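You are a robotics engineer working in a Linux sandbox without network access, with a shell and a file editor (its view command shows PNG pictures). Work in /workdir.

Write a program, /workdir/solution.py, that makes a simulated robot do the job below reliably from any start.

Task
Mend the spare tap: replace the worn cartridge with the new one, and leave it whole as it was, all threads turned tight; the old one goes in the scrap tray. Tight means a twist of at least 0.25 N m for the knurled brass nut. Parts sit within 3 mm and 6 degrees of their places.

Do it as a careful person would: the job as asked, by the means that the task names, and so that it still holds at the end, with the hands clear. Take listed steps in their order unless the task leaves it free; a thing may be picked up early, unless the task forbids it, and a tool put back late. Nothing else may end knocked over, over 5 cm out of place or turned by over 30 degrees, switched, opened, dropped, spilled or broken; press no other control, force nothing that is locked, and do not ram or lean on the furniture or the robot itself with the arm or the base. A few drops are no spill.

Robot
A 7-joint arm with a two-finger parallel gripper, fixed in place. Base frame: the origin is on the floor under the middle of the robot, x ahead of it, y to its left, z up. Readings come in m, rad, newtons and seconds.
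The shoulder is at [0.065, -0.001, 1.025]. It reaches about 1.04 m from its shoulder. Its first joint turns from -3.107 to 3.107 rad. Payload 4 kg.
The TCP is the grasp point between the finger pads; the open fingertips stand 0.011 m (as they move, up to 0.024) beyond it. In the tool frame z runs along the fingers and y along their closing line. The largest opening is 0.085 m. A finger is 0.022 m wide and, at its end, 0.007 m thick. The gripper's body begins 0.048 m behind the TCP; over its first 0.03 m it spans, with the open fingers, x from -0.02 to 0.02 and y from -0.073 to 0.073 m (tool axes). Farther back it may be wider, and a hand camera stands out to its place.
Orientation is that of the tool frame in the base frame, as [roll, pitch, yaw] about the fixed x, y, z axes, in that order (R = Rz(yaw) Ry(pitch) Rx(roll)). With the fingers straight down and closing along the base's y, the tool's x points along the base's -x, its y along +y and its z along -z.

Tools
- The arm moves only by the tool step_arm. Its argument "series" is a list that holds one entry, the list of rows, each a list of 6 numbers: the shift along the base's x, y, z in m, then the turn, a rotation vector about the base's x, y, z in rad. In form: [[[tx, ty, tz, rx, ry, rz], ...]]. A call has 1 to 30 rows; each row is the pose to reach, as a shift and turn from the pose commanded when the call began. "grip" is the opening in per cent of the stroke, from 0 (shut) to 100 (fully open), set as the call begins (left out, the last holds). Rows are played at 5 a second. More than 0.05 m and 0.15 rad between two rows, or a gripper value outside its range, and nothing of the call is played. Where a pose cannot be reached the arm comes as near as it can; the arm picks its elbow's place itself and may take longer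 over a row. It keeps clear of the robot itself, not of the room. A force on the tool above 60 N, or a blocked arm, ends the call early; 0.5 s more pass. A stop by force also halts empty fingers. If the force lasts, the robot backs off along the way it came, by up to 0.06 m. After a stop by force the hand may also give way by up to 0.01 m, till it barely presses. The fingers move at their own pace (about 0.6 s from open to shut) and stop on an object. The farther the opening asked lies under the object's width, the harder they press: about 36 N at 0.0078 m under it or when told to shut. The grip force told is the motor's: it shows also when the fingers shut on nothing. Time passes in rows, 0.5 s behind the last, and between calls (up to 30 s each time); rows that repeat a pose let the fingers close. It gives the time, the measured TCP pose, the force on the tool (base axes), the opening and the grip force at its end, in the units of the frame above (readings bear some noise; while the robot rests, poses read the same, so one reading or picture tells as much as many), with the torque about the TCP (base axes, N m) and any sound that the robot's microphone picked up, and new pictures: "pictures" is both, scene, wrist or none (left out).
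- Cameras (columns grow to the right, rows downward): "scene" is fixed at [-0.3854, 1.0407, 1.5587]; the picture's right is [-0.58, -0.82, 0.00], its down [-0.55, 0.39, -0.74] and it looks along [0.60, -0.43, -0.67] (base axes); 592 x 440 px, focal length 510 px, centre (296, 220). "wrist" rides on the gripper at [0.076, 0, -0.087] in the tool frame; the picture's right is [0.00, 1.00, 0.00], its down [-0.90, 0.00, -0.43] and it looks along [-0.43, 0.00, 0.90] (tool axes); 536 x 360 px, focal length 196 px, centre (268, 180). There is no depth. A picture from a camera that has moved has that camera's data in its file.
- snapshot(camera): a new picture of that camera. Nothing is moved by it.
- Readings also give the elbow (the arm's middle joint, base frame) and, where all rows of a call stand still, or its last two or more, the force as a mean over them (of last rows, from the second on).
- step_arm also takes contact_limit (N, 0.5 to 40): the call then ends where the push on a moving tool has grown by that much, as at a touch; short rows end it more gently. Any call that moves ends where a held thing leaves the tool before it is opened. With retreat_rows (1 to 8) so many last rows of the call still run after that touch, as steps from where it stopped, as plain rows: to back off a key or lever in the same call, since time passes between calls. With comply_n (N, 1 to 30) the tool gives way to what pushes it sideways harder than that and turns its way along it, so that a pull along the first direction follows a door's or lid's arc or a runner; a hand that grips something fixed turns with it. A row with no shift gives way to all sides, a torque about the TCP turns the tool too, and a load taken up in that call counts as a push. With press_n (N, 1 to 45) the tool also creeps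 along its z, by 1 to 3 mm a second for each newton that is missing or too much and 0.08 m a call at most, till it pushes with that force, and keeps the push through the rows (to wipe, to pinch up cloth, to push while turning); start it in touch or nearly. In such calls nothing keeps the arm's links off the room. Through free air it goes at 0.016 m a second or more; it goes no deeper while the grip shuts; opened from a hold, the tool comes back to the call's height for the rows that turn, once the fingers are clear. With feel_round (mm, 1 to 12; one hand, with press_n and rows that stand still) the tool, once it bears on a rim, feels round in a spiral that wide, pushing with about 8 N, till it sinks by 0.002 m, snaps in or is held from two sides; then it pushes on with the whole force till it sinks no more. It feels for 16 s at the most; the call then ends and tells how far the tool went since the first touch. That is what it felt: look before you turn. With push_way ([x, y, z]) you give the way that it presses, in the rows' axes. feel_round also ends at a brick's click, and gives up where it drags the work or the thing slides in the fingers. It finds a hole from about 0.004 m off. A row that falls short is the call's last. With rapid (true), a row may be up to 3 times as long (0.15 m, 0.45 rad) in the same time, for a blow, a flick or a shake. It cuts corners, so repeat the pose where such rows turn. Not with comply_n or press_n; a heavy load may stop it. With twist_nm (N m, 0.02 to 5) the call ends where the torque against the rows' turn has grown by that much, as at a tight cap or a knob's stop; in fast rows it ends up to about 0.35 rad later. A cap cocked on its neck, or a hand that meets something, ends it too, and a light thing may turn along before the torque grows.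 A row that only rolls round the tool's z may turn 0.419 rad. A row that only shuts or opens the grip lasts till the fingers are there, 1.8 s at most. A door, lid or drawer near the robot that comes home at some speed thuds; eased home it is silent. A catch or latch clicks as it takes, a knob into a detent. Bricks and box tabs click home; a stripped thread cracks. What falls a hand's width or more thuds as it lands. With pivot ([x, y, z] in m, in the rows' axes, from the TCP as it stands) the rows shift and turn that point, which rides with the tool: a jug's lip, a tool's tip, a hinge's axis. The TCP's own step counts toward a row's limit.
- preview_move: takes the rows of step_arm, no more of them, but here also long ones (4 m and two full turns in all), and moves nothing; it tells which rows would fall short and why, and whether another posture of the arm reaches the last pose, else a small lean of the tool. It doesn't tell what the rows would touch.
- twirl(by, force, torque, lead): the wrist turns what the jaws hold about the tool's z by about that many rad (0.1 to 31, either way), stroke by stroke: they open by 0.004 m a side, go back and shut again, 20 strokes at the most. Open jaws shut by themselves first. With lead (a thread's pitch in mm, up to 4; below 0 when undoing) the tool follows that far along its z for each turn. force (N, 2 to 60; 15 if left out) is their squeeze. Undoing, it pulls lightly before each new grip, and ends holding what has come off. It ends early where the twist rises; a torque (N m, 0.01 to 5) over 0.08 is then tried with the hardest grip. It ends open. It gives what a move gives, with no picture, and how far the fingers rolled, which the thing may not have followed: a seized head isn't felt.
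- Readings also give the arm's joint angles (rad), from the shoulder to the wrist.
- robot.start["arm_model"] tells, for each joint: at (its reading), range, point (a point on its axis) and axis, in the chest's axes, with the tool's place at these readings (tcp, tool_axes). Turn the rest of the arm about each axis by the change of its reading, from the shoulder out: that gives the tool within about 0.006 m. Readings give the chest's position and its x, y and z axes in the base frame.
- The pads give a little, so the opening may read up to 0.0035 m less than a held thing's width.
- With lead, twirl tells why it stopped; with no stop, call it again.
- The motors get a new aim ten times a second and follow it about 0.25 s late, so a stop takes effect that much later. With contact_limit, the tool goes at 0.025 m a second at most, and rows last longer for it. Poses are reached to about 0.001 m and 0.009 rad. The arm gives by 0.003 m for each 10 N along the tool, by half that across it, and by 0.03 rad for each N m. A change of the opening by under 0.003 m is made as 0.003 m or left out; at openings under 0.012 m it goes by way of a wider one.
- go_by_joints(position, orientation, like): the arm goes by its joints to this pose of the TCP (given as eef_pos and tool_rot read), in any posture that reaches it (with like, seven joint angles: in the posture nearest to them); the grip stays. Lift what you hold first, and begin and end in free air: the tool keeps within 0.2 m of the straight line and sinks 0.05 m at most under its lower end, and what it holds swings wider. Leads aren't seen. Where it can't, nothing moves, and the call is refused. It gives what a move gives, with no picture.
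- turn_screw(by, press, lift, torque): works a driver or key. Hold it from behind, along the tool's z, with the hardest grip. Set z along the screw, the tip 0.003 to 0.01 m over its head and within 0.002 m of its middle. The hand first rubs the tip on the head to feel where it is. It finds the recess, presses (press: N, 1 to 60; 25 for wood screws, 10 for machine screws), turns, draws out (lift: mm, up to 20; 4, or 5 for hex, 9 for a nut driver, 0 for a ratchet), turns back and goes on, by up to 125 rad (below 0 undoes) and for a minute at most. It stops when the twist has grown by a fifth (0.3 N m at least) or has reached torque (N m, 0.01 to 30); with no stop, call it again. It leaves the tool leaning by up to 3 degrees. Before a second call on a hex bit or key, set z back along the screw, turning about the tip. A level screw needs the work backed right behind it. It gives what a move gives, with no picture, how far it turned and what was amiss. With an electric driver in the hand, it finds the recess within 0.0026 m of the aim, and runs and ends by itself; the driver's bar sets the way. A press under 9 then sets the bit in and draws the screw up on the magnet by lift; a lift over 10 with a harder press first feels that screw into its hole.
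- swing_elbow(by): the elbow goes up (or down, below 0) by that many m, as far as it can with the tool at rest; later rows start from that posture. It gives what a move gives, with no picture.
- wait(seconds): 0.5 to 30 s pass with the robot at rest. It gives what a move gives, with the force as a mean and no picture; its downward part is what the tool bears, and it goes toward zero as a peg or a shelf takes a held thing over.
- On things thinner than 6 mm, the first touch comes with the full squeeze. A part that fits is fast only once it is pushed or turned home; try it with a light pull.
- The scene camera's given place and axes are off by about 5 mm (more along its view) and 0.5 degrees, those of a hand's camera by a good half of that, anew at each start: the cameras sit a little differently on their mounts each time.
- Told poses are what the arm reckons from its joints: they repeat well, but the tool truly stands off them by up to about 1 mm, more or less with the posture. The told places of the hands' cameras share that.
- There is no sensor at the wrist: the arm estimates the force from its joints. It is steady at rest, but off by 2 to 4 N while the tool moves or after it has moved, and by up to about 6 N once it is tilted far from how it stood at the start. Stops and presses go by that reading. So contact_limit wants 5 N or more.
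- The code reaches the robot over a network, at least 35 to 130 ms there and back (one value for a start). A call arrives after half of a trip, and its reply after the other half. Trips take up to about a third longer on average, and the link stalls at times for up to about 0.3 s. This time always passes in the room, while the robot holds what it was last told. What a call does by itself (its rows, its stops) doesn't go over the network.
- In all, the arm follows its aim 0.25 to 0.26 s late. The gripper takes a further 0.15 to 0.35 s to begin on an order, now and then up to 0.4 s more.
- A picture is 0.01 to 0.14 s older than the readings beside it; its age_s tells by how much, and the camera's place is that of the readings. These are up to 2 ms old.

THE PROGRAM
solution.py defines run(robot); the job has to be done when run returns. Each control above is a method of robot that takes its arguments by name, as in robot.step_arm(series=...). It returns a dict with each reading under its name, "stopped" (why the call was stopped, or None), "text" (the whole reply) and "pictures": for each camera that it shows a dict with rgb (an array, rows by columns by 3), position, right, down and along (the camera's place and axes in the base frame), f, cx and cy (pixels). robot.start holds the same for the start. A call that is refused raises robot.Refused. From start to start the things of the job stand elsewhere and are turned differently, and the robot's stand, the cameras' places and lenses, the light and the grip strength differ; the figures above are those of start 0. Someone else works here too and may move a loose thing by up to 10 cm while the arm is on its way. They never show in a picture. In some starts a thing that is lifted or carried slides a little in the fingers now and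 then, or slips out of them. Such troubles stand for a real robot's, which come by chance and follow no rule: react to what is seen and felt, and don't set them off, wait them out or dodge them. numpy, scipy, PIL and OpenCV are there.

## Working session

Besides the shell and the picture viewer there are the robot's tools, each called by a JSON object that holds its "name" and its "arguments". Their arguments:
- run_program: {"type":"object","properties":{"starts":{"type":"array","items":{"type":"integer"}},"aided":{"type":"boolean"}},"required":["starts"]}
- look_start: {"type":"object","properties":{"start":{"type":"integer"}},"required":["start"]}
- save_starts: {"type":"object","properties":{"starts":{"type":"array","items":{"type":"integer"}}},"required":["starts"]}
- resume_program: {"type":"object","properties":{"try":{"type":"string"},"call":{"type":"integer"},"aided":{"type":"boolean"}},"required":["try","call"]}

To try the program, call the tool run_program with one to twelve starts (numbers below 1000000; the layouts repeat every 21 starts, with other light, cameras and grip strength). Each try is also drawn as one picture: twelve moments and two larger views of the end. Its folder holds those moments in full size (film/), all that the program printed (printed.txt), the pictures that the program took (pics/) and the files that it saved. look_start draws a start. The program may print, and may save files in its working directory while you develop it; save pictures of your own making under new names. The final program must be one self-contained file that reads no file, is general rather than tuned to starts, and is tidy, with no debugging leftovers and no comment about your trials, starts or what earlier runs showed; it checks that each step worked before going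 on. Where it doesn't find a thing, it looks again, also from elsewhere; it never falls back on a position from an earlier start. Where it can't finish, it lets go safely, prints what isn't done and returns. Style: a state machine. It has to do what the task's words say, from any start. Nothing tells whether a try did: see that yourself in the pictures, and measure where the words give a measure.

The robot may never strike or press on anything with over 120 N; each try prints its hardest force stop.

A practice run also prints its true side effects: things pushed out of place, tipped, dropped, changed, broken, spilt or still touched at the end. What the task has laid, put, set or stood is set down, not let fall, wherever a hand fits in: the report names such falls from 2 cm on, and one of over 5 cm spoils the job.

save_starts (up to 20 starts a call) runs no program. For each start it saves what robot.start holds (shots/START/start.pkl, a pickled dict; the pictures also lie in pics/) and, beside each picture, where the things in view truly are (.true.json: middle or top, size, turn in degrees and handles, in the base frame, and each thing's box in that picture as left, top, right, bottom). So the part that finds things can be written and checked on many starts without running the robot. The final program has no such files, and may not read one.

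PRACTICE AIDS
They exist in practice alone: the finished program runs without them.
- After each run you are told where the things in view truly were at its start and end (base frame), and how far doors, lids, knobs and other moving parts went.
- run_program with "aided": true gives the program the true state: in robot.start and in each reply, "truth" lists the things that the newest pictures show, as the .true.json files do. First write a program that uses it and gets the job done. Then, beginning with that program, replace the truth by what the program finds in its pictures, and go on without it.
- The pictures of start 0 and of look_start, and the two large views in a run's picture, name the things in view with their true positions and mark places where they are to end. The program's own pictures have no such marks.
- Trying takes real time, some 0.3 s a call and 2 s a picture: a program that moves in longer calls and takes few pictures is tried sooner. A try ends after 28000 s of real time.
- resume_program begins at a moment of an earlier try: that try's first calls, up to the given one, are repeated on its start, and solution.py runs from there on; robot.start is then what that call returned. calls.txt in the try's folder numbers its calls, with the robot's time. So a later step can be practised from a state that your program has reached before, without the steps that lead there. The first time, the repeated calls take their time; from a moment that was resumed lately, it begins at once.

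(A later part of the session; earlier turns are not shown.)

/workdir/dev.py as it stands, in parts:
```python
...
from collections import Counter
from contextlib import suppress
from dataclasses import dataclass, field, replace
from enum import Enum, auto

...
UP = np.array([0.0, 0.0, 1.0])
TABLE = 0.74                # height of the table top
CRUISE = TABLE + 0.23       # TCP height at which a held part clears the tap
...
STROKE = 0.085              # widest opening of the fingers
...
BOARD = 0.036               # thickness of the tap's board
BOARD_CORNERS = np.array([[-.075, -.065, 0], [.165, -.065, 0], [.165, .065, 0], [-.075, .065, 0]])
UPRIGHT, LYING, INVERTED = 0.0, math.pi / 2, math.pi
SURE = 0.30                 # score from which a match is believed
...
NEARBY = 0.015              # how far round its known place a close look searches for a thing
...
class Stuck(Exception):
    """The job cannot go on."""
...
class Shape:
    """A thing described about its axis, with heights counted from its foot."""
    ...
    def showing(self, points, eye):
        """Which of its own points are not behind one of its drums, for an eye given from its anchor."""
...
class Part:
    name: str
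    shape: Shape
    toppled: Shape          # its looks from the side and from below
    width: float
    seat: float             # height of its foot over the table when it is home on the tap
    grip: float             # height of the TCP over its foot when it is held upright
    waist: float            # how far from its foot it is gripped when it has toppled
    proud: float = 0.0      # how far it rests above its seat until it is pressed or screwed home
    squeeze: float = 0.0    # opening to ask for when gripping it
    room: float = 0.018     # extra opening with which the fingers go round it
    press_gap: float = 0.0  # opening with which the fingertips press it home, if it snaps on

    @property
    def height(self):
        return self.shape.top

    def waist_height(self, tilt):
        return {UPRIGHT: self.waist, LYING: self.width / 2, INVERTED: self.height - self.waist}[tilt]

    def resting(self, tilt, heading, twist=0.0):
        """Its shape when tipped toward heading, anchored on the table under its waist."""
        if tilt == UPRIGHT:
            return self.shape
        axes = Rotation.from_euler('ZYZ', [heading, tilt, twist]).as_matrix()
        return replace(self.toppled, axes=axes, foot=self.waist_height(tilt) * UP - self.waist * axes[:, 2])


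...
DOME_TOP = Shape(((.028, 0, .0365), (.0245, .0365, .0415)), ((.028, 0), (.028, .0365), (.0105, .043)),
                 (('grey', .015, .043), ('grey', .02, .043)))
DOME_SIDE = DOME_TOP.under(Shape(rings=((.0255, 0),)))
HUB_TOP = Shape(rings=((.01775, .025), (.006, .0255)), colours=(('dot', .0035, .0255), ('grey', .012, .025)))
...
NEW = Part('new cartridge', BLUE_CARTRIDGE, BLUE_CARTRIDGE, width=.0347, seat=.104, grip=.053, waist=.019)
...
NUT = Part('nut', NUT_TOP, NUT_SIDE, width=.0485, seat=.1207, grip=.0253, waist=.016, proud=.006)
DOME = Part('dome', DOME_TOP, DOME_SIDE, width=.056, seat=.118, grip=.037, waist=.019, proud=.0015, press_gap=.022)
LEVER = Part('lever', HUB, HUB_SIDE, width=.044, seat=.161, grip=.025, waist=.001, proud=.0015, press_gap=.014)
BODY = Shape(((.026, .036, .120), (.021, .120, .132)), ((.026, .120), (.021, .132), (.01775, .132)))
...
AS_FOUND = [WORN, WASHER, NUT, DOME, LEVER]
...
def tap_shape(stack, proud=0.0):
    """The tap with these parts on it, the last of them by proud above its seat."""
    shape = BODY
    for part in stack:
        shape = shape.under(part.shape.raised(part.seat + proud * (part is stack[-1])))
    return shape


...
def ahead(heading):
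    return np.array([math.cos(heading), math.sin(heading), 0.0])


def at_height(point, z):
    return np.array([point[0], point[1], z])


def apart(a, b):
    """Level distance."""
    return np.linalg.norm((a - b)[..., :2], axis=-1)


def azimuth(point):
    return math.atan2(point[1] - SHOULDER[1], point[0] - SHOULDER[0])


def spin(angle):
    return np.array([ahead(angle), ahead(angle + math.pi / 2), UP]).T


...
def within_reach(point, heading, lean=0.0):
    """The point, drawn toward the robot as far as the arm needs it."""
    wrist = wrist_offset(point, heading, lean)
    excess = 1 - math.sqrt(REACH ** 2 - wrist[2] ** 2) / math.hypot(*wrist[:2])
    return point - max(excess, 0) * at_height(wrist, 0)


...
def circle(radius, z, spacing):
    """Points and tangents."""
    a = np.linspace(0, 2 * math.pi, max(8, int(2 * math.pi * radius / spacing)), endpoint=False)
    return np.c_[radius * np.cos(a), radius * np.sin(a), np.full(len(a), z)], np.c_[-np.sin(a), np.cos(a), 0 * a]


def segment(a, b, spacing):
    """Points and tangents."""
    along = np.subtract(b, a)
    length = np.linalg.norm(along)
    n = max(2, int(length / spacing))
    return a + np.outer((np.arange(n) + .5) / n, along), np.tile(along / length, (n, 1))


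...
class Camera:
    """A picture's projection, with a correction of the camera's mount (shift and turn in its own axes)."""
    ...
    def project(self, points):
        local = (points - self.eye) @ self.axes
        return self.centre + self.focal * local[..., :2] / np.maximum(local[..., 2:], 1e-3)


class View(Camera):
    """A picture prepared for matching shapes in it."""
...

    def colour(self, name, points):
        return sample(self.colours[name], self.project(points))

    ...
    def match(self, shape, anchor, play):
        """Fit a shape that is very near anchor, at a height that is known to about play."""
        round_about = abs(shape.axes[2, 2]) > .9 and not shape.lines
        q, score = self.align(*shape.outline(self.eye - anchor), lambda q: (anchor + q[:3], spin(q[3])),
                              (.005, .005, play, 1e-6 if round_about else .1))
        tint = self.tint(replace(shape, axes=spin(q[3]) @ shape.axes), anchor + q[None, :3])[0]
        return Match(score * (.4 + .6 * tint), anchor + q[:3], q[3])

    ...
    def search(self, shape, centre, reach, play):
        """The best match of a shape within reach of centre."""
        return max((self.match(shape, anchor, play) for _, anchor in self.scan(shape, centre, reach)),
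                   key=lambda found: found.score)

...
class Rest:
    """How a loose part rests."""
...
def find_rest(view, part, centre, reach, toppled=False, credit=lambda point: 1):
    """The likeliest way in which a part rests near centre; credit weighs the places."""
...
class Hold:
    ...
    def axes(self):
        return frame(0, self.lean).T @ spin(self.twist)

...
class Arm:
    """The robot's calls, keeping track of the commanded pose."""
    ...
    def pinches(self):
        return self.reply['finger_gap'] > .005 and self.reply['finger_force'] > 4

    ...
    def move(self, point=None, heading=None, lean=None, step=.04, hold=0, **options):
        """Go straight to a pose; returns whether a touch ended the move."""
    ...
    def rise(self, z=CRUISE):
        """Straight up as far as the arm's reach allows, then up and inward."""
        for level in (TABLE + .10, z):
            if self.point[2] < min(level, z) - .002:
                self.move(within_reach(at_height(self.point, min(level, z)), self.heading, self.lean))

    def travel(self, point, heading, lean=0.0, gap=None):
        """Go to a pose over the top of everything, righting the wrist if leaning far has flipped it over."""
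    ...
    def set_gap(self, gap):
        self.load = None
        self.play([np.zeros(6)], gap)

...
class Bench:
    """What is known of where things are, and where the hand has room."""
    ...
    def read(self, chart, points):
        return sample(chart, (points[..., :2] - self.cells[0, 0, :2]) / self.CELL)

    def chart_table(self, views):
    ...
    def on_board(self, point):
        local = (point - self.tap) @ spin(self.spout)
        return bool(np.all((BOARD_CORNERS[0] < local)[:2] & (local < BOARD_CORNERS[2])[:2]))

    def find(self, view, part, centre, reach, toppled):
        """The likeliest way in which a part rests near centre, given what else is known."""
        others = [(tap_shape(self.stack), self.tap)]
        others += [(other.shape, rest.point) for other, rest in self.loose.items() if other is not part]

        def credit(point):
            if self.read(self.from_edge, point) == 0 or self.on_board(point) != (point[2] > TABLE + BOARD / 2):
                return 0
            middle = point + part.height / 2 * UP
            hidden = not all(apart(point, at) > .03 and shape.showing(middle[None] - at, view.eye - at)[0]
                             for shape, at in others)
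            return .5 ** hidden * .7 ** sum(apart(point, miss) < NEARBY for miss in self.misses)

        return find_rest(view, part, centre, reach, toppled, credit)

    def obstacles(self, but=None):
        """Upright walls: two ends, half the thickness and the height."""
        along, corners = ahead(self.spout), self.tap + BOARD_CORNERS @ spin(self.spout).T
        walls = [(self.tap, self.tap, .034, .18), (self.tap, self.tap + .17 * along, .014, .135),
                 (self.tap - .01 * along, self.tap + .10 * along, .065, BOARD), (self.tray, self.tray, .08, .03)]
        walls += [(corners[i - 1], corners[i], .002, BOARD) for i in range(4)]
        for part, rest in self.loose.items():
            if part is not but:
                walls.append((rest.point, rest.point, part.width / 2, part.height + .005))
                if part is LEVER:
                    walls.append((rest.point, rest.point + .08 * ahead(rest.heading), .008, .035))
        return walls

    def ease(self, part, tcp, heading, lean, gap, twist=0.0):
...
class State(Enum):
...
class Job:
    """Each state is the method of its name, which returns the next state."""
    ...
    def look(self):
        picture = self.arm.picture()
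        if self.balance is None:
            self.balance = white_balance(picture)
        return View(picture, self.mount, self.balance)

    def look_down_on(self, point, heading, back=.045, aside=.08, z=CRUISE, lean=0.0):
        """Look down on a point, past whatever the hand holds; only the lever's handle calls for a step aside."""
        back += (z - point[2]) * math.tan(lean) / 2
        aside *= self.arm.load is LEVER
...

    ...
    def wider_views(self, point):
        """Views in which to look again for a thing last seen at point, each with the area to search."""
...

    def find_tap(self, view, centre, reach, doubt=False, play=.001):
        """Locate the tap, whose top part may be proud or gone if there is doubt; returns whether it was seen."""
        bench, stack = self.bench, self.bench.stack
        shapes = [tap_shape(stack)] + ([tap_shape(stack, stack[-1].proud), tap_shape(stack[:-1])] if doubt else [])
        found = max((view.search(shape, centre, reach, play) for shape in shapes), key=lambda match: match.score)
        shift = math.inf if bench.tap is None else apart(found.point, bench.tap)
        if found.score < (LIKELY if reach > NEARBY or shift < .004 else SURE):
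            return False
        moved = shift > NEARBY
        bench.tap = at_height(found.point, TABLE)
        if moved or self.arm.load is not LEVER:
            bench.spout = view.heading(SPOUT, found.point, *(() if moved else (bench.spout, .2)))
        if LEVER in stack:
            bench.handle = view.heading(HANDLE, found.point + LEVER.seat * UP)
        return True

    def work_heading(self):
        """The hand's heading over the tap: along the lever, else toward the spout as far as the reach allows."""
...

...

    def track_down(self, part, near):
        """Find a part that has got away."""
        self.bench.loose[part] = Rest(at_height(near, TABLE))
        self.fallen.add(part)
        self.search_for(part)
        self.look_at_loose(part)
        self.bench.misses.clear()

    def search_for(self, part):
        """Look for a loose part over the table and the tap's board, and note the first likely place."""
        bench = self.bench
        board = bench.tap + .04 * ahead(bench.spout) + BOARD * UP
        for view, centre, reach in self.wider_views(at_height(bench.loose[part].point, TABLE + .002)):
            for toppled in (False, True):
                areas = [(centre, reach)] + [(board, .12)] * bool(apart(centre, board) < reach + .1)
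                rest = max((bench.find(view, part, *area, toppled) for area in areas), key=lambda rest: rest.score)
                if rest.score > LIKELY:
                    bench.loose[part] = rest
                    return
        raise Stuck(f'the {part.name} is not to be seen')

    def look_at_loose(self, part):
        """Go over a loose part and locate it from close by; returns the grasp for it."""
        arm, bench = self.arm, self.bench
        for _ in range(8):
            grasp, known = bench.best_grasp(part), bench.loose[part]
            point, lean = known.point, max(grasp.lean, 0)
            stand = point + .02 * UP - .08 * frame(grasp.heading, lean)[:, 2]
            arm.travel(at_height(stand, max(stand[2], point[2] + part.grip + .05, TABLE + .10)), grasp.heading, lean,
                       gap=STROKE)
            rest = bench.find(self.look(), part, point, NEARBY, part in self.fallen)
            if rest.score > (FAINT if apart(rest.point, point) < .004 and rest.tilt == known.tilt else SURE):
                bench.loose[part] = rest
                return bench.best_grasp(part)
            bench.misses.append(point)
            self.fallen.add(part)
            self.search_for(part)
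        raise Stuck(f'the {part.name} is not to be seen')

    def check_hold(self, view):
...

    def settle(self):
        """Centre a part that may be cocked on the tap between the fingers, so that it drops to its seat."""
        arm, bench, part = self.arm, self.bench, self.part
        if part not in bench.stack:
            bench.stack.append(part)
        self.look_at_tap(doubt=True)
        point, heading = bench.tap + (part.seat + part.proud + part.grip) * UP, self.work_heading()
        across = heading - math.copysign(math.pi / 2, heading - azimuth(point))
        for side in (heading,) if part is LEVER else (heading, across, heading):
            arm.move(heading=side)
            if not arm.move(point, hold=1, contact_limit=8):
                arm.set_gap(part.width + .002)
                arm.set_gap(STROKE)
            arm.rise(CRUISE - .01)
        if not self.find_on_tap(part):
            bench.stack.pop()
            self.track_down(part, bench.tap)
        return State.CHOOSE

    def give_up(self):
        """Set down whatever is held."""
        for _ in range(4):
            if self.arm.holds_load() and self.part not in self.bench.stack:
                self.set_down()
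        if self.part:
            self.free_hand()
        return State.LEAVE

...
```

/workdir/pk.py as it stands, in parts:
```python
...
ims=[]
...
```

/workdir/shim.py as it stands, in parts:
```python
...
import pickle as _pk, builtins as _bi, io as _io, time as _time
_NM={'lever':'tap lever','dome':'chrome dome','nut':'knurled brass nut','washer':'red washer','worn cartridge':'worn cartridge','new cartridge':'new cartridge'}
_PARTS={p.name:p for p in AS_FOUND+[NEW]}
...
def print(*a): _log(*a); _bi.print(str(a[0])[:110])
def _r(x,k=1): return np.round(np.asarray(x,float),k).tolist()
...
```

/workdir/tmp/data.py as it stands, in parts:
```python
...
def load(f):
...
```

```bash
cd /workdir; grep -A3 "set_down dome" runs/028_start77/log.txt | cut -c1-170; awk '/pick_up dome/{p=1} p' runs/028_start77/log.txt | uniq | cut -c1-150 | head -50; echo; awk '/unscrew nut/{p=1} p' runs/028_start85/log.txt | uniq | cut -c1-170 | head -50; ls runs/028_start77/*dome.pkl runs/028_start85/*settle*.pkl | head -40
```

```text
[87.7] set_down dome (pic 11)
   spot [0.615, 0.39, 0.74] radius 0.678 edge 0.277 tall 0.384 turn 0.0 ease 0.03
   hold 0.51 d [-1.0, -0.6, 1.2] [0.9, 0.0] err [-1.5, 0.1, 0.4] tilt 0
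   lowered, excess -0.2 gap 0.0561 34.6 F [0.1, 0.6, 1.3]
[549.6] pick_up dome (pic 30)
   grasp turn 0.0 lean 0 release 0 ease 0.03
   rest dome 0.015 False 0.04 [0.6162, 0.3735, 0.7401] 0.0 0 err [-37.8, 28.5, 0.1] tilt 0 -145.0 0.1
   rest dome 0.16 False 0.32 [0.6597, 0.3354, 0.7417] 0.0 0 err [-1.3, -1.6, 1.7] tilt 0 -146.0 0.4
   rest dome 0.12 False 0.11 [0.4679, 0.5049, 0.776] 0.0 0 err [-193.1, 167.9, 36.0] tilt 0 -146.0 0.4
   grasp turn 0.4 lean 0 release 0 ease 0.029
   rest dome 0.015 True 0.27 [0.6643, 0.3393, 0.7418] 1.6 -18 err [3.3, 2.3, 1.8] tilt 0 -146.0 1.2
   rest dome 0.16 False 0.3 [0.6599, 0.3352, 0.7417] 0.0 0 err [-1.1, -1.8, 1.7] tilt 0 -146.0 0.4
   rest dome 0.12 False 0.08 [0.4046, 0.4891, 0.7761] 0.0 0 err [-256.4, 152.1, 36.1] tilt 0 -146.0 0.3
   grasp turn 0.4 lean 0 release 0 ease 0.029
   rest dome 0.015 True 0.22 [0.6496, 0.3209, 0.7413] 1.6 51 err [-11.4, -16.1, 1.3] tilt 0 -146.0 1.4
   rest dome 0.16 False 0.21 [0.6764, 0.3301, 0.7419] 0.0 0 err [15.4, -6.9, 1.9] tilt 0 -146.0 0.4
   rest dome 0.12 False 0.09 [0.4053, 0.479, 0.776] 0.0 0 err [-255.7, 142.0, 36.0] tilt 0 -146.0 0.4
   rest dome 0.16 True 0.3 [0.5578, 0.2498, 0.7418] 1.6 -45 err [-103.2, -87.2, 1.8] tilt 0 -146.0 10.9
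   rest dome 0.12 True 0.36 [0.4476, 0.5176, 0.776] 1.6 58 err [-213.4, 180.6, 36.0] tilt 0 -146.0 6.2
   grasp turn 0.09 lean 0 release 1.2 ease -0.057
   rest dome 0.015 True 0.23 [0.4467, 0.4992, 0.7761] 1.6 -168 err [-214.3, 162.2, 36.1] tilt 0 -146.0 1.5
   rest dome 0.16 False 0.08 [0.3036, 0.6304, 0.7419] 0.0 0 err [-357.4, 293.4, 1.9] tilt 0 -146.0 0.3
   rest dome 0.12 False 0.1 [0.4355, 0.576, 0.776] 0.0 0 err [-225.5, 239.0, 36.0] tilt 0 -146.0 0.2
   rest dome 0.16 True 0.37 [0.4332, 0.6174, 0.7421] 1.6 -169 err [-227.8, 280.4, 2.1] tilt 0 -146.0 9.4
   rest dome 0.12 True 0.44 [0.4815, 0.5848, 0.776] 1.6 11 err [-179.5, 247.8, 36.0] tilt 0 -146.0 7.9
   grasp turn 2.38 lean -0.18 release -0.18 ease -0.068
   rest dome 0.015 True 0.19 [0.4938, 0.5946, 0.776] 1.6 -13 err [-167.2, 257.6, 36.0] tilt 0 -146.0 1.2
   rest dome 0.16 False 0.0 [0.4813, 0.4646, 0.742] 0.0 0 err [-179.7, 127.6, 2.0] tilt 0 -146.0 0.3
   rest dome 0.12 False 0.08 [0.4737, 0.402, 0.776] 0.0 0 err [-187.3, 65.0, 36.0] tilt 0 -146.0 0.3
   rest dome 0.16 True 0.33 [0.555, 0.4807, 0.7419] 1.6 11 err [-106.0, 143.7, 1.9] tilt 0 -146.0 9.1
   rest dome 0.12 True 0.43 [0.5209, 0.4374, 0.7761] 1.6 -172 err [-140.1, 100.4, 36.1] tilt 0 -146.0 7.8
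   grasp turn -1.19 lean -0.37 release -0.37 ease 0.005
   rest dome 0.015 True 0.2 [0.5368, 0.449, 0.7762] 1.6 -169 err [-124.2, 112.0, 36.2] tilt 0 -146.0 1.6
   rest dome 0.16 False 0.18 [0.6588, 0.3364, 0.7413] 0.0 0 err [-2.2, -0.6, 1.3] tilt 0 -146.0 0.4
   rest dome 0.12 False 0.08 [0.4542, 0.4571, 0.7759] 0.0 0 err [-206.8, 120.1, 35.9] tilt 0 -146.0 0.4
   rest dome 0.16 True 0.54 [0.5372, 0.5756, 0.7419] 1.6 11 err [-123.8, 238.6, 1.9] tilt 0 -146.0 11.0
   rest dome 0.12 True 0.56 [0.5282, 0.4205, 0.7759] 1.6 -170 err [-132.8, 83.5, 35.9] tilt 0 -146.0 8.8
   grasp turn -0.56 lean -0.18 release -0.18 ease -0.021
   rest dome 0.015 True 0.25 [0.5256, 0.4118, 0.776] 1.6 -81 err [-135.4, 74.8, 36.0] tilt 0 -146.0 1.1
   rest dome 0.16 False 0.17 [0.6581, 0.3366, 0.7415] 0.0 0 err [-2.9, -0.4, 1.5] tilt 0 -146.0 0.5
   rest dome 0.12 False 0.11 [0.4474, 0.5002, 0.776] 0.0 0 err [-213.6, 163.2, 36.0] tilt 0 -146.0 0.3
   rest dome 0.16 True 0.42 [0.5398, 0.5621, 0.742] 1.6 10 err [-121.2, 225.1, 2.0] tilt 0 -146.0 11.6
   rest dome 0.12 True 0.51 [0.5189, 0.4709, 0.7759] 1.6 -169 err [-142.1, 133.9, 35.9] tilt 0 -146.0 7.9
   grasp turn 2.54 lean 0 release 1.2 ease -0.143
   rest dome 0.015 True 0.13 [0.5301, 0.4573, 0.7756] 1.6 159 err [-130.9, 120.3, 35.6] tilt 0 -146.0 1.4
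   rest dome 0.16 False 0.2 [0.6584, 0.3373, 0.7414] 0.0 0 err [-2.6, 0.3, 1.4] tilt 0 -146.0 0.5
   rest dome 0.12 False 0.08 [0.4576, 0.4323, 0.776] 0.0 0 err [-203.4, 95.3, 36.0] tilt 0 -146.0 0.4
   rest dome 0.16 True 0.42 [0.5448, 0.5356, 0.7419] 1.6 11 err [-116.2, 198.6, 1.9] tilt 0 -146.0 11.2
   rest dome 0.12 True 0.5 [0.5156, 0.4867, 0.7759] 1.6 -170 err [-145.4, 149.7, 35.9] tilt 0 -146.0 8.4
PICK_UP: the dome is not to be seen
[735.6] give_up dome (pic 46)
[757.6] leave dome (pic 46)
Not done: the dome is not home on the tap; the lever is not home on the tap.

[113.6] unscrew nut (pic 12)
   roll 5.4 128.7 j -0.853 2.525 [0.3383, 0.5279, 0.8873] [-0.5, -0.2, -0.7] 0.05 0.0487
   roll 5.4 145.3 j -0.883 2.693 [0.3386, 0.5289, 0.8888] [1.6, 1.2, -1.2] 0.01 0.0487
   roll 5.4 160.1 j -0.881 2.705 [0.3387, 0.5286, 0.8906] [0.7, 1.0, -1.1] 0.14 0.0487
   roll 5.4 174.8 j -0.876 2.702 [0.3385, 0.5285, 0.8915] [1.5, 0.1, -1.7] -0.04 0.048
   roll 5.4 189.7 j -0.89 2.7 [0.3383, 0.5285, 0.8923] [0.1, -1.4, -0.2] -0.01 0.0484
UNSCREW: the nut slipped out of the fingers
   at [0.3377, 0.5294, 0.97] 0.0487 0.0  []
    [([0.344, 0.525, 0.904], 93.0, 21)]
[193.6] recover nut (pic 12)
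[194.8] settle nut (pic 12)
   search 0.015 0.23 9 z 0.7404
   search 0.015 0.22 10 z 0.7395
   search 0.015 0.18 1 z 0.7396
   search 0.16 0.2 21 z 0.7403
   search 0.16 0.23 3 z 0.7396
   search 0.16 0.15 182 z 0.7401
   search 0.16 0.2 5 z 0.74
   search 0.16 0.21 5 z 0.7402
   search 0.16 0.18 186 z 0.7396
   search 0.5 0.2 116 z 0.7401
   search 0.5 0.22 140 z 0.7399
   search 0.5 0.15 168 z 0.74
   search 0.5 0.2 291 z 0.7401
   search 0.5 0.2 300 z 0.74
   search 0.5 0.15 344 z 0.7398
   search 0.5 0.21 294 z 0.7402
   search 0.5 0.2 295 z 0.7399
   search 0.5 0.18 58 z 0.74
      ["out of reach, approached as far as the arm can: row 11 (row 11: the arm would meet the robot's body; short by 0.011 m and 0.035 rad)"]  [0.01, 0.3346, 1.1104]
      ["out of reach, approached as far as the arm can: row 1 (row 1: the arm would meet the robot's body; short by 0.033 m and 0.087 rad)"]  [0.0107, 0.3348, 1.1102]
   search 0.5 0.18 372 z 0.7398
   search 0.5 0.2 366 z 0.7401
   search 0.5 0.19 367 z 0.74
   search 0.5 0.08 478 z 0.74
   search 0.5 0.08 470 z 0.7399
   search 0.5 0.14 180 z 0.74
SETTLE: the tap is not to be seen
[246.0] give_up nut (pic 20)
[249.7] leave nut (pic 20)
Not done: the new cartridge is not home on the tap; the nut is not home on the tap; the dome is not home on the tap; the lever is not home on the tap; the worn cartridge 
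runs/028_start77/010_take_off_dome.pkl
runs/028_start77/011_set_down_dome.pkl
runs/028_start77/030_pick_up_dome.pkl
runs/028_start77/031_pick_up_dome.pkl
runs/028_start77/032_pick_up_dome.pkl
runs/028_start77/033_pick_up_dome.pkl
runs/028_start77/034_pick_up_dome.pkl
runs/028_start77/035_pick_up_dome.pkl
runs/028_start77/036_pick_up_dome.pkl
runs/028_start77/037_pick_up_dome.pkl
runs/028_start77/038_pick_up_dome.pkl
runs/028_start77/039_pick_up_dome.pkl
runs/028_start77/040_pick_up_dome.pkl
runs/028_start77/041_pick_up_dome.pkl
runs/028_start77/042_pick_up_dome.pkl
runs/028_start77/043_pick_up_dome.pkl
runs/028_start77/044_pick_up_dome.pkl
runs/028_start77/045_pick_up_dome.pkl
runs/028_start85/012_settle_nut.pkl
runs/028_start85/013_settle_nut.pkl
runs/028_start85/014_settle_nut.pkl
runs/028_start85/015_settle_nut.pkl
runs/028_start85/016_settle_nut.pkl
runs/028_start85/017_settle_nut.pkl
runs/028_start85/018_settle_nut.pkl
runs/028_start85/019_settle_nut.pkl
```

```bash
cd /workdir && python3 pk.py tmp/m.png 3 1 - runs/028_start77/03[0-4]_*.pkl runs/028_start85/012*.pkl
```

```text
(no output)
```

View /workdir/tmp/m.png

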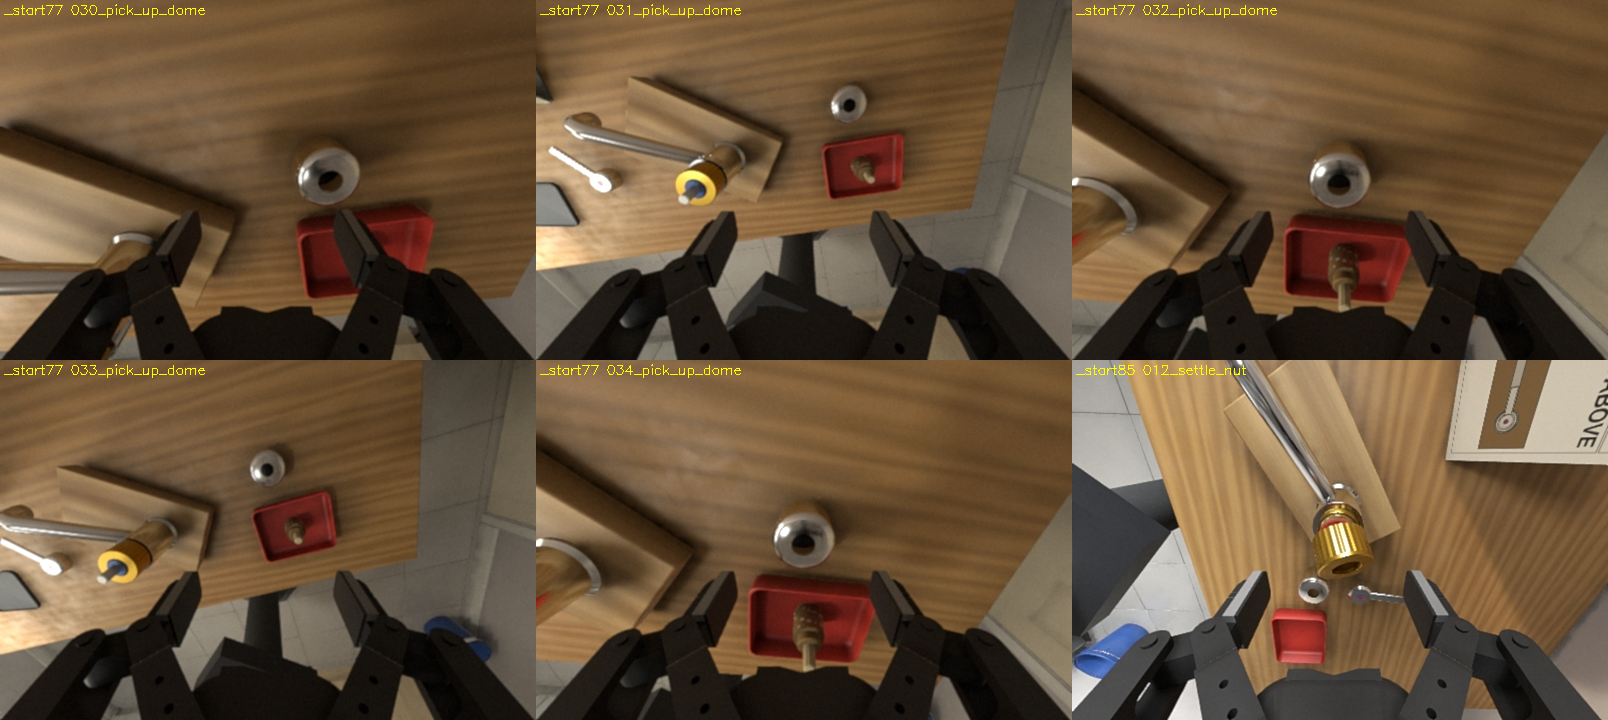

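```bash
cd /workdir && grep -h MOVED runs/0*/log.txt runs/0*/printed.txt 2>/dev/null | cut -c1-110 | head; cat > tmp/t13.py <<'EOF'
import sys,glob,pickle; sys.path.insert(0,'.')
from dev import *
D=[]
for f in sorted(glob.glob('runs/0[12][0689]_start*/*.pkl')):
    if f<'runs/018': continue
    d=pickle.load(open(f,'rb')); T={t['name']:t for t in d['truth'] or []}
    t=T.get('chrome dome')
    if not t or t['tilt']>3 or t['foot_top_z'][0]>.75 or d['balance'] is None: continue
    foot=at_height(np.array(t['centre']),.74); cam=Camera(d['pic'],d['mount']); px=cam.project(foot+.04*UP)
    if not(25<px[0]<511 and 25<px[1]<(205 if not d['load'] else 170)): continue
    D.append((f,foot,np.linalg.norm(cam.eye-foot)))
pickle.dump(D,open('tmp/domes.pkl','wb')); print(len(D),sum(x[2]<.26 for x in D))
ims=[]
close=[x for x in D if x[2]<.26]
for f,foot,dist in close[::max(1,len(close)//40)][:40]:
    d=pickle.load(open(f,'rb')); cam=Camera(d['pic'],d['mount']); px=cam.project(foot+.025*UP)
    ims.append(cv2.resize(cv2.getRectSubPix(d['pic']['rgb'],(96,96),tuple(map(float,px)))[:,:,::-1],(192,192),interpolation=cv2.INTER_CUBIC))
while len(ims)%8: ims.append(ims[0]*0)
cv2.imwrite('tmp/m.png',np.vstack([np.hstack(ims[i:i+8]) for i in range(0,len(ims),8)]))
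EOF
python3 tmp/t13.py
```

```text
MOVED off_washer spare tap [0.287, 0.541, 0.806] -12.0 [0.331, 0.532, 0.806] -11.0
329 71
```

View /workdir/tmp/m.png

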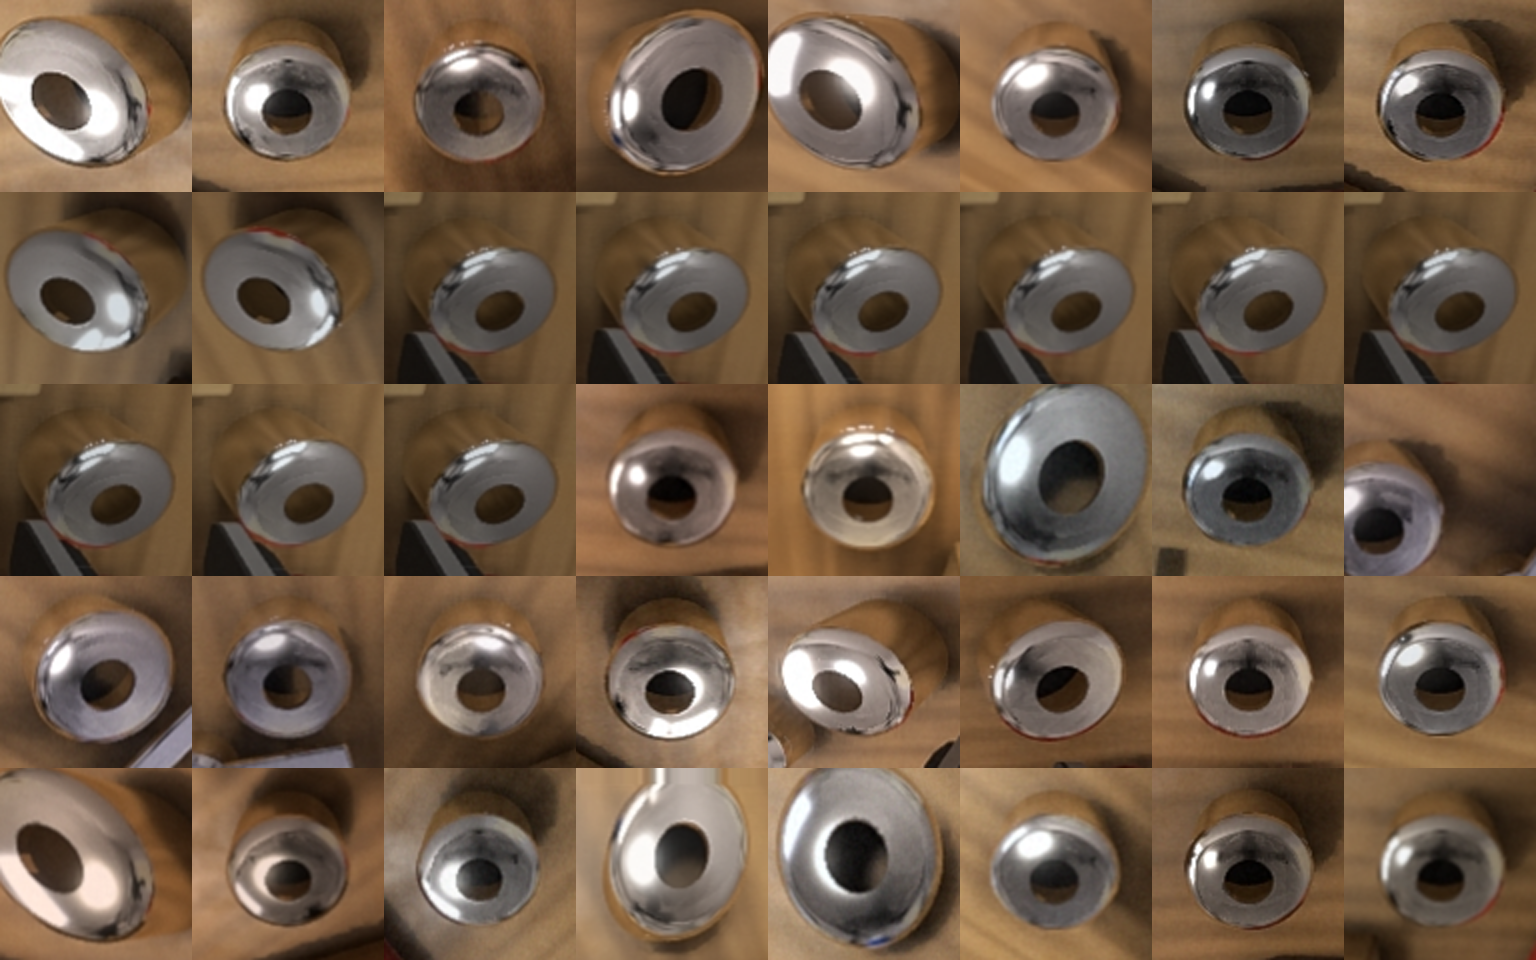

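```bash
cd /workdir && cat > tmp/t14.py <<'EOF'
import sys,glob,pickle; sys.path.insert(0,'.')
from dev import *
from multiprocessing import Pool
cv2.setNumThreads(1)
D=pickle.load(open('tmp/domes.pkl','rb'))
C=DOME_TOP.colours
M={'old':DOME_TOP}
for r,z in ((.028,.0365),(.0275,.038),(.027,.038),(.027,.039),(.0265,.039),(.0265,.040),(.026,.040),(.027,.040)):
    M[(r,z)]=Shape(rings=((r,z),(.0105,.043)),colours=C)
def one(x):
    f,foot,dist=x; d=pickle.load(open(f,'rb')); v=View(d['pic'],d['mount'],d['balance']); out=[]
    for k,s in M.items():
        m=v.search(s,foot+[.004,-.003,0],NEARBY,.001); e=m.point-foot
        u=(foot-v.eye)*[1,1,0]; u/=np.linalg.norm(u)
        out.append((m.score,1000*apart(m.point,foot),1000*e@u))
    return out
if __name__=='__main__':
    R=np.array(Pool(8).map(one,D)); dist=np.array([x[2] for x in D]); isclose=np.array([('pick_up_dome' in x[0]) for x in D])&(dist<.26)
    for name,sel in (('close',isclose),('mid',(dist>=.26)&(dist<.42)),('far',dist>=.42)):
        print(name,sel.sum())
        for i,k in enumerate(M):
            s,e,b=R[sel,i].T; print('  ',k,'score min %.2f p10 %.2f med %.2f'%(s.min(),np.percentile(s,10),np.median(s)),'err med %.1f max %.1f bias %.1f'%(np.median(e),e.max(),np.median(b)))
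EOF
nproc; python3 tmp/t14.py
```

```text
2
close 44
   old score min 0.07 p10 0.33 med 0.42 err med 0.8 max 13.1 bias 0.3
   (0.028, 0.0365) score min 0.09 p10 0.36 med 0.46 err med 0.9 max 13.9 bias 0.2
   (0.0275, 0.038) score min 0.07 p10 0.36 med 0.49 err med 0.9 max 12.5 bias 0.3
   (0.027, 0.038) score min 0.07 p10 0.45 med 0.53 err med 0.9 max 12.2 bias -0.0
   (0.027, 0.039) score min 0.07 p10 0.40 med 0.50 err med 0.7 max 7.1 bias -0.1
   (0.0265, 0.039) score min 0.07 p10 0.43 med 0.52 err med 1.0 max 11.6 bias -0.5
   (0.0265, 0.04) score min 0.07 p10 0.42 med 0.48 err med 1.1 max 11.5 bias -0.7
   (0.026, 0.04) score min 0.07 p10 0.44 med 0.49 err med 1.4 max 27.5 bias -1.2
   (0.027, 0.04) score min 0.09 p10 0.36 med 0.48 err med 0.8 max 13.7 bias -0.4
mid 228
   old score min 0.26 p10 0.34 med 0.42 err med 1.1 max 3.0 bias 0.1
   (0.028, 0.0365) score min 0.29 p10 0.35 med 0.46 err med 1.1 max 3.0 bias 0.1
   (0.0275, 0.038) score min 0.30 p10 0.38 med 0.49 err med 1.1 max 3.3 bias -0.4
   (0.027, 0.038) score min 0.35 p10 0.44 med 0.53 err med 1.3 max 3.3 bias -0.6
   (0.027, 0.039) score min 0.34 p10 0.41 med 0.51 err med 1.5 max 3.9 bias -1.0
   (0.0265, 0.039) score min 0.37 p10 0.46 med 0.53 err med 1.7 max 4.1 bias -1.1
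   (0.0265, 0.04) score min 0.36 p10 0.43 med 0.51 err med 2.1 max 4.7 bias -1.7
   (0.026, 0.04) score min 0.33 p10 0.45 med 0.51 err med 2.1 max 4.8 bias -1.6
   (0.027, 0.04) score min 0.36 p10 0.39 med 0.48 err med 1.8 max 4.5 bias -1.4
far 30
   old score min 0.38 p10 0.39 med 0.45 err med 0.7 max 2.1 bias -0.2
   (0.028, 0.0365) score min 0.41 p10 0.45 med 0.52 err med 0.9 max 2.2 bias -0.2
   (0.0275, 0.038) score min 0.44 p10 0.45 med 0.52 err med 1.3 max 2.8 bias -0.9
   (0.027, 0.038) score min 0.44 p10 0.46 med 0.55 err med 1.8 max 3.1 bias -1.5
   (0.027, 0.039) score min 0.42 p10 0.44 med 0.53 err med 2.0 max 3.7 bias -1.6
   (0.0265, 0.039) score min 0.42 p10 0.45 med 0.54 err med 2.2 max 3.5 bias -1.9
   (0.0265, 0.04) score min 0.39 p10 0.43 med 0.52 err med 2.8 max 4.5 bias -2.4
   (0.026, 0.04) score min 0.39 p10 0.44 med 0.51 err med 2.5 max 3.9 bias -2.3
   (0.027, 0.04) score min 0.39 p10 0.41 med 0.51 err med 2.0 max 4.5 bias -1.9
```

```bash
cd /workdir && python3 - <<'EOF'
s=open('dev.py').read()
def rep(a,b):
    global s
    assert s.count(a)==1,(s.count(a),a)
    s=s.replace(a,b)
rep("from contextlib import suppress\n","from contextlib import suppress\nfrom copy import copy\n")
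rep("""    press_gap: float = 0.0  # opening with which the fingertips press it home, if it snaps on
""","""    press_gap: float = 0.0  # opening with which the fingertips press it home, if it snaps on
    standing: Shape = None  # its looks on the table, if its side mirrors the wood too well to be seen
""")
rep("""        if tilt == UPRIGHT:
            return self.shape
""","""        if tilt == UPRIGHT:
            return self.standing or self.shape
""")
rep("DOME_SIDE = DOME_TOP","DOME_CAP = Shape(rings=((.027, .038), (.0105, .043)), colours=DOME_TOP.colours)\nDOME_SIDE = DOME_TOP")
rep("""DOME = Part('dome', DOME_TOP, DOME_SIDE, width=.056, seat=.118, grip=.037, waist=.019, proud=.0015, press_gap=.022)
""","""DOME = Part('dome', DOME_TOP, DOME_SIDE, width=.056, seat=.118, grip=.037, waist=.019, proud=.0015, press_gap=.022,
            standing=DOME_CAP)
""")
rep('''def segment(a, b, spacing):''','''def post(foot, radius, height):
    """Points round the two ends of an upright cylinder."""
    return foot + np.vstack([circle(radius, z, radius / 2)[0] for z in (0, height)])


def segment(a, b, spacing):''')
rep('''    def colour(self, name, points):
''','''    def without(self, solids):
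        """This view with no edges on the convex hulls of the given clouds of points."""
        mask = np.zeros(self.gradients.shape[:2], 'u1')
        for points in solids:
            points = points[(points - self.eye) @ self.axes[:, 2] > .02]
            if len(points):
                cv2.fillConvexPoly(mask, cv2.convexHull(self.project(points).round().astype('i4')), 1)
        view = copy(self)
        view.gradients = self.gradients * (cv2.dilate(mask, np.ones((5, 5))) == 0)[..., None]
        return view

    def colour(self, name, points):
''')
rep('''        others = [(tap_shape(self.stack), self.tap)]
        others += [(other.shape, rest.point) for other, rest in self.loose.items() if other is not part]

        def credit(point):
            if self.read(self.from_edge, point) == 0 or self.on_board(point) != (point[2] > TABLE + BOARD / 2):
                return 0
            middle = point + part.height / 2 * UP
            hidden = not all(apart(point, at) > .03 and shape.showing(middle[None] - at, view.eye - at)[0]
                             for shape, at in others)
            return .5 ** hidden * .7 ** sum(apart(point, miss) < NEARBY for miss in self.misses)

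        return find_rest(view, part, centre, reach, toppled, credit)

    def obstacles(self, but=None):
        """Upright walls: two ends, half the thickness and the height."""
        along, corners = ahead(self.spout), self.tap + BOARD_CORNERS @ spin(self.spout).T
''','''        def credit(point):
            if self.read(self.from_edge, point) == 0 or self.on_board(point) != (point[2] > TABLE + BOARD / 2):
                return 0
            return .7 ** sum(apart(point, miss) < NEARBY for miss in self.misses)

        return find_rest(view.without(self.solids(part)), part, centre, reach, toppled, credit)

    def corners(self):
        return self.tap + BOARD_CORNERS @ spin(self.spout).T

    def solids(self, but):
        """Clouds of points that cover the tap, its spout, the edges of its board and the other loose parts."""
        along, corners = ahead(self.spout), self.corners()
        solids = [post(self.tap + BOARD * UP, .028, min(tap_shape(self.stack).top, .16) - BOARD),
                  np.vstack([post(self.tap + x * along + z * UP, .012, .022) for x, z in ((.03, .068), (.165, .112))])]
        solids += [segment(corners[i - 1], corners[i], .01)[0] + z * UP for i in range(4) for z in (0, BOARD)]
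        return solids + [post(rest.point, part.width / 2, min(part.height, .045))
                         for part, rest in self.loose.items() if part is not but]

    def obstacles(self, but=None):
        """Upright walls: two ends, half the thickness and the height."""
        along, corners = ahead(self.spout), self.corners()
''')
rep('''        for view, centre, reach in self.wider_views(at_height(bench.loose[part].point, TABLE + .002)):
            for toppled in (False, True):
''','''        for view, centre, reach in self.wider_views(at_height(bench.loose[part].point, TABLE + .002)):
            for toppled in (False, True) if part in self.fallen else (False,):
''')
rep('''                    bench.loose[part] = rest
                    return
        raise Stuck(f'the {part.name} is not to be seen')
''','''                    bench.loose[part] = rest
                    return
        if part in self.fallen:
            raise Stuck(f'the {part.name} is not to be seen')
        self.fallen.add(part)
        self.search_for(part)
''')
rep('''            bench.misses.append(point)
            self.fallen.add(part)
            self.search_for(part)
''','''            bench.misses.append(point)
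            if len(bench.misses) > 1:
                self.fallen.add(part)
            self.search_for(part)
''')
i=s.index('    def settle(self):'); j=s.index('    def give_up(self):')
s=s[:i]+'''    def settle(self):
        """Feel for a part that may be cocked on the tap, and centre it so that it drops to its seat."""
        arm, bench, part = self.arm, self.bench, self.part
        point, heading = bench.tap + (part.seat + part.proud + part.grip) * UP, self.work_heading()
        heading += .8 * (self.visits[State.SETTLE, part] % 2 == 0)
        across = heading - math.copysign(math.pi / 2, heading - azimuth(point))
        felt = False
        for side in (heading,) if part is LEVER else (heading, across, heading):
            arm.travel(at_height(point, CRUISE), side, gap=STROKE)
            felt = arm.move(point, hold=1, contact_limit=8)
            if not felt:
                arm.set_gap(part.width - .003)
                felt = arm.pinches()
                arm.set_gap(STROKE)
            arm.rise()
            if not felt:
                break
        bench.stack = [other for other in bench.stack if other is not part] + [part] * felt
        if not felt:
            self.track_down(part, bench.tap)
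        return State.CHOOSE

'''+s[j:]
open('dev.py','w').write(s)
EOF
awk 'length>120' dev.py; grep -n "def look_at_tap" -A32 dev.py | head -5
```

```text
1000:    def look_at_tap(self, doubt=False):
1001-        """Go over the tap and locate it from close by, searching for it if it has been moved."""
1002-        bench = self.bench
1003-        for _ in range(4):
1004-            if self.arm.load:
```

```bash
cd /workdir && python3 - <<'EOF'
s=open('dev.py').read()
def rep(a,b):
    global s
    assert s.count(a)==1,(s.count(a),a)
    s=s.replace(a,b)
rep('''            arm.rise()
            if not felt:
                break
''','''            arm.rise()
''')
i=s.index('    def look_at_tap(self'); j=s.index('    def track_down(self')
s=s[:i]+'''    def view_of_tap(self):
        if self.arm.load:
            return self.look_down_on(self.bench.tap, self.work_heading(), aside=.05)
        self.arm.travel(at_height(self.bench.tap, CRUISE - .01), self.work_heading(), gap=STROKE)
        return self.look()

    def look_at_tap(self):
        """Go over the tap and locate it from close by, searching for it if it has been moved."""
        for _ in range(4):
            view = self.view_of_tap()
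            if self.find_tap(view, self.bench.tap, NEARBY):
                return view
            if not any(self.find_tap(*area) for area in self.wider_views(self.bench.tap)):
                break
        raise Stuck('the tap is not to be seen')

    def find_on_tap(self, part):
        """Look whether the part sits straight on top of the tap; returns the match, or None."""
        view = self.view_of_tap()
        if not self.find_tap(view, self.bench.tap, NEARBY, proud=part.proud):
            return None
        found = view.search(part.shape, self.bench.tap + (part.seat + part.proud / 2) * UP, .005, .003)
        return found if found.score > SURE else None

'''+s[j:]
rep('''    def find_tap(self, view, centre, reach, doubt=False, play=.001):
        """Locate the tap, whose top part may be proud or gone if there is doubt; returns whether it was seen."""
        bench, stack = self.bench, self.bench.stack
        shapes = [tap_shape(stack)] + ([tap_shape(stack, stack[-1].proud), tap_shape(stack[:-1])] if doubt else [])
        found = max((view.search(shape, centre, reach, play) for shape in shapes), key=lambda match: match.score)
''','''    def find_tap(self, view, centre, reach, proud=0.0, play=.001):
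        """Locate the tap, whose top part may stand proud of its seat; returns whether it was seen."""
        bench, stack = self.bench, self.bench.stack
        found = max((view.search(tap_shape(stack, by), centre, reach, play) for by in {0.0, proud}),
                    key=lambda match: match.score)
''')
open('dev.py','w').write(s)
EOF
awk 'length>120' dev.py; grep -n doubt dev.py
cat > tmp/t15.py <<'EOF'
# replay the searches of logged runs with the present Bench.find
import sys,glob,pickle; sys.path.insert(0,'.')
from dev import *
NM={'lever':'tap lever','dome':'chrome dome','nut':'knurled brass nut','washer':'red washer','worn cartridge':'worn cartridge','new cartridge':'new cartridge'}
P={p.name:p for p in AS_FOUND+[NEW]}
_B={}
def bench_of(f):
    run=f.rsplit('/',1)[0]; d=pickle.load(open(f,'rb'))
    if run not in _B:
        first=[pickle.load(open(x,'rb')) for x in sorted(glob.glob(run+'/*.pkl'))[:8]]
        k=[i for i,x in enumerate(first) if x['part']][0]
        b=Bench(); b.tap,b.spout,b.tray=first[k]['tap'],first[k]['spout'],first[k]['tray']; b.loose={NEW:Rest(*first[k]['loose']['new cartridge'])}
        b.chart_table([View(x['pic'],d['mount'],d['balance']) for x in first[:k]]); _B[run]=b
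    b=_B[run]; b.tap,b.spout=d['tap'],d['spout']; b.stack=[P[x] for x in d['stack']]; b.loose={P[k]:Rest(*v) for k,v in d['loose'].items()}
    return b,d,View(d['pic'],d['mount'],d['balance'])
def truth(d,name):
    return {t['name']:t for t in d['truth'] or []}.get(NM[name])
if __name__=='__main__':
  for f in sys.argv[1:]:
    b,d,v=bench_of(f); part=P[d['part']]; t=truth(d,part.name); s=f[5:]+(' true %s tilt %d'%(t['centre'],t['tilt']) if t else '')
    c=at_height(b.loose[part].point,.742); close=v.eye[2]<1.0
    for toppled in (False,True):
        for area in [(c,NEARBY)] if close else [(c,.16),(b.tap+.04*ahead(b.spout)+BOARD*UP,.12)]:
            r=b.find(v,part,*area,toppled); s+=' | %.2f t%.1f d%d'%(r.score,r.tilt,1000*apart(r.point,np.array(t['centre'])) if t else -1)
    print(s)
EOF
python3 tmp/t15.py runs/028_start77/0{30,31,32,33,34,35,37,39,41,43}_*.pkl
```

```text
028_start77/030_pick_up_dome.pkl true [0.654, 0.345, 0.761] tilt 0 | 0.06 t0.0 d42 | 0.16 t1.6 d54
028_start77/031_pick_up_dome.pkl true [0.661, 0.337, 0.761] tilt 0 | 0.54 t0.0 d0 | 0.00 t0.0 d303 | 0.54 t0.0 d0 | 0.32 t1.6 d162
028_start77/032_pick_up_dome.pkl true [0.661, 0.337, 0.761] tilt 0 | 0.36 t0.0 d1 | 0.36 t0.0 d1
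028_start77/033_pick_up_dome.pkl true [0.661, 0.337, 0.761] tilt 0 | 0.50 t0.0 d0 | 0.00 t0.0 d316 | 0.50 t0.0 d0 | 0.16 t1.6 d187
028_start77/034_pick_up_dome.pkl true [0.661, 0.337, 0.761] tilt 0 | 0.36 t0.0 d0 | 0.36 t0.0 d0
028_start77/035_pick_up_dome.pkl true [0.661, 0.337, 0.761] tilt 0 | 0.53 t0.0 d0 | 0.00 t0.0 d316 | 0.53 t0.0 d0 | 0.17 t1.6 d188
028_start77/037_pick_up_dome.pkl true [0.661, 0.337, 0.761] tilt 0 | 0.16 t0.0 d377 | 0.00 t0.0 d296 | 0.22 t1.6 d136 | 0.17 t1.6 d134
028_start77/039_pick_up_dome.pkl true [0.661, 0.337, 0.761] tilt 0 | 0.10 t0.0 d474 | 0.00 t0.0 d297 | 0.35 t1.6 d511 | 0.25 t1.6 d230
028_start77/041_pick_up_dome.pkl true [0.661, 0.337, 0.761] tilt 0 | 0.65 t0.0 d2 | 0.06 t0.0 d174 | 0.65 t0.0 d2 | 0.32 t1.6 d256
028_start77/043_pick_up_dome.pkl true [0.661, 0.337, 0.761] tilt 0 | 0.63 t0.0 d2 | 0.07 t0.0 d173 | 0.63 t0.0 d2 | 0.37 t1.6 d197
```

```bash
cd /workdir && cat > drops.py <<'EOF'


# ---- stress test of the recovery (practice only): the harness itself opens the fingers now and then
import random as _rnd
_R=_rnd.Random(); _D=dict(n=0,carry=False); _PDROP=.3
_lift0=Job.lift; _move0=Arm.move
def _lift(j):
    a=j.arm; _D['carry']=False
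    if _D['n']<3 and not j.hold.toppled and _R.random()<_PDROP:
        _D['n']+=1
        if _R.random()<.45:
            top=CRUISE-a.point[2]
            a.move(within_reach(a.point+min(.04,top)*UP,a.heading,a.lean),step=.01)
            h=_R.uniform(0,max(top-.04,0))
            a.move(within_reach(a.point+[_R.gauss(0,.002),_R.gauss(0,.002),h],a.heading,a.lean),lean=a.lean+_R.gauss(0,.04))
            print(f'DROP {j.part.name} on the rise at {_r(a.tcp,3)}')
            a.move(hold=4,gap=j.part.width+.006)
        else: _D['carry']=True
    return _lift0(j)
def _move(a,point=None,*x,**k):
    if _D['carry'] and a.load and point is not None and apart(point,a.point)>.03:
        _D['carry']=False
        _move0(a,a.point+min(_R.uniform(0,1.3),1)*(point-a.point))
        print(f'DROP {a.load.name} on the way at {_r(a.tcp,3)}')
        k.update(gap=a.load.width+.006,hold=4)
    return _move0(a,point,*x,**k)
Job.lift=_lift; Arm.move=_move
EOF
cat dev.py shim.py drops.py > solution.py; cp dev.py dev_v5.py; python3 -c "import solution"
```

```text
(no output)
```

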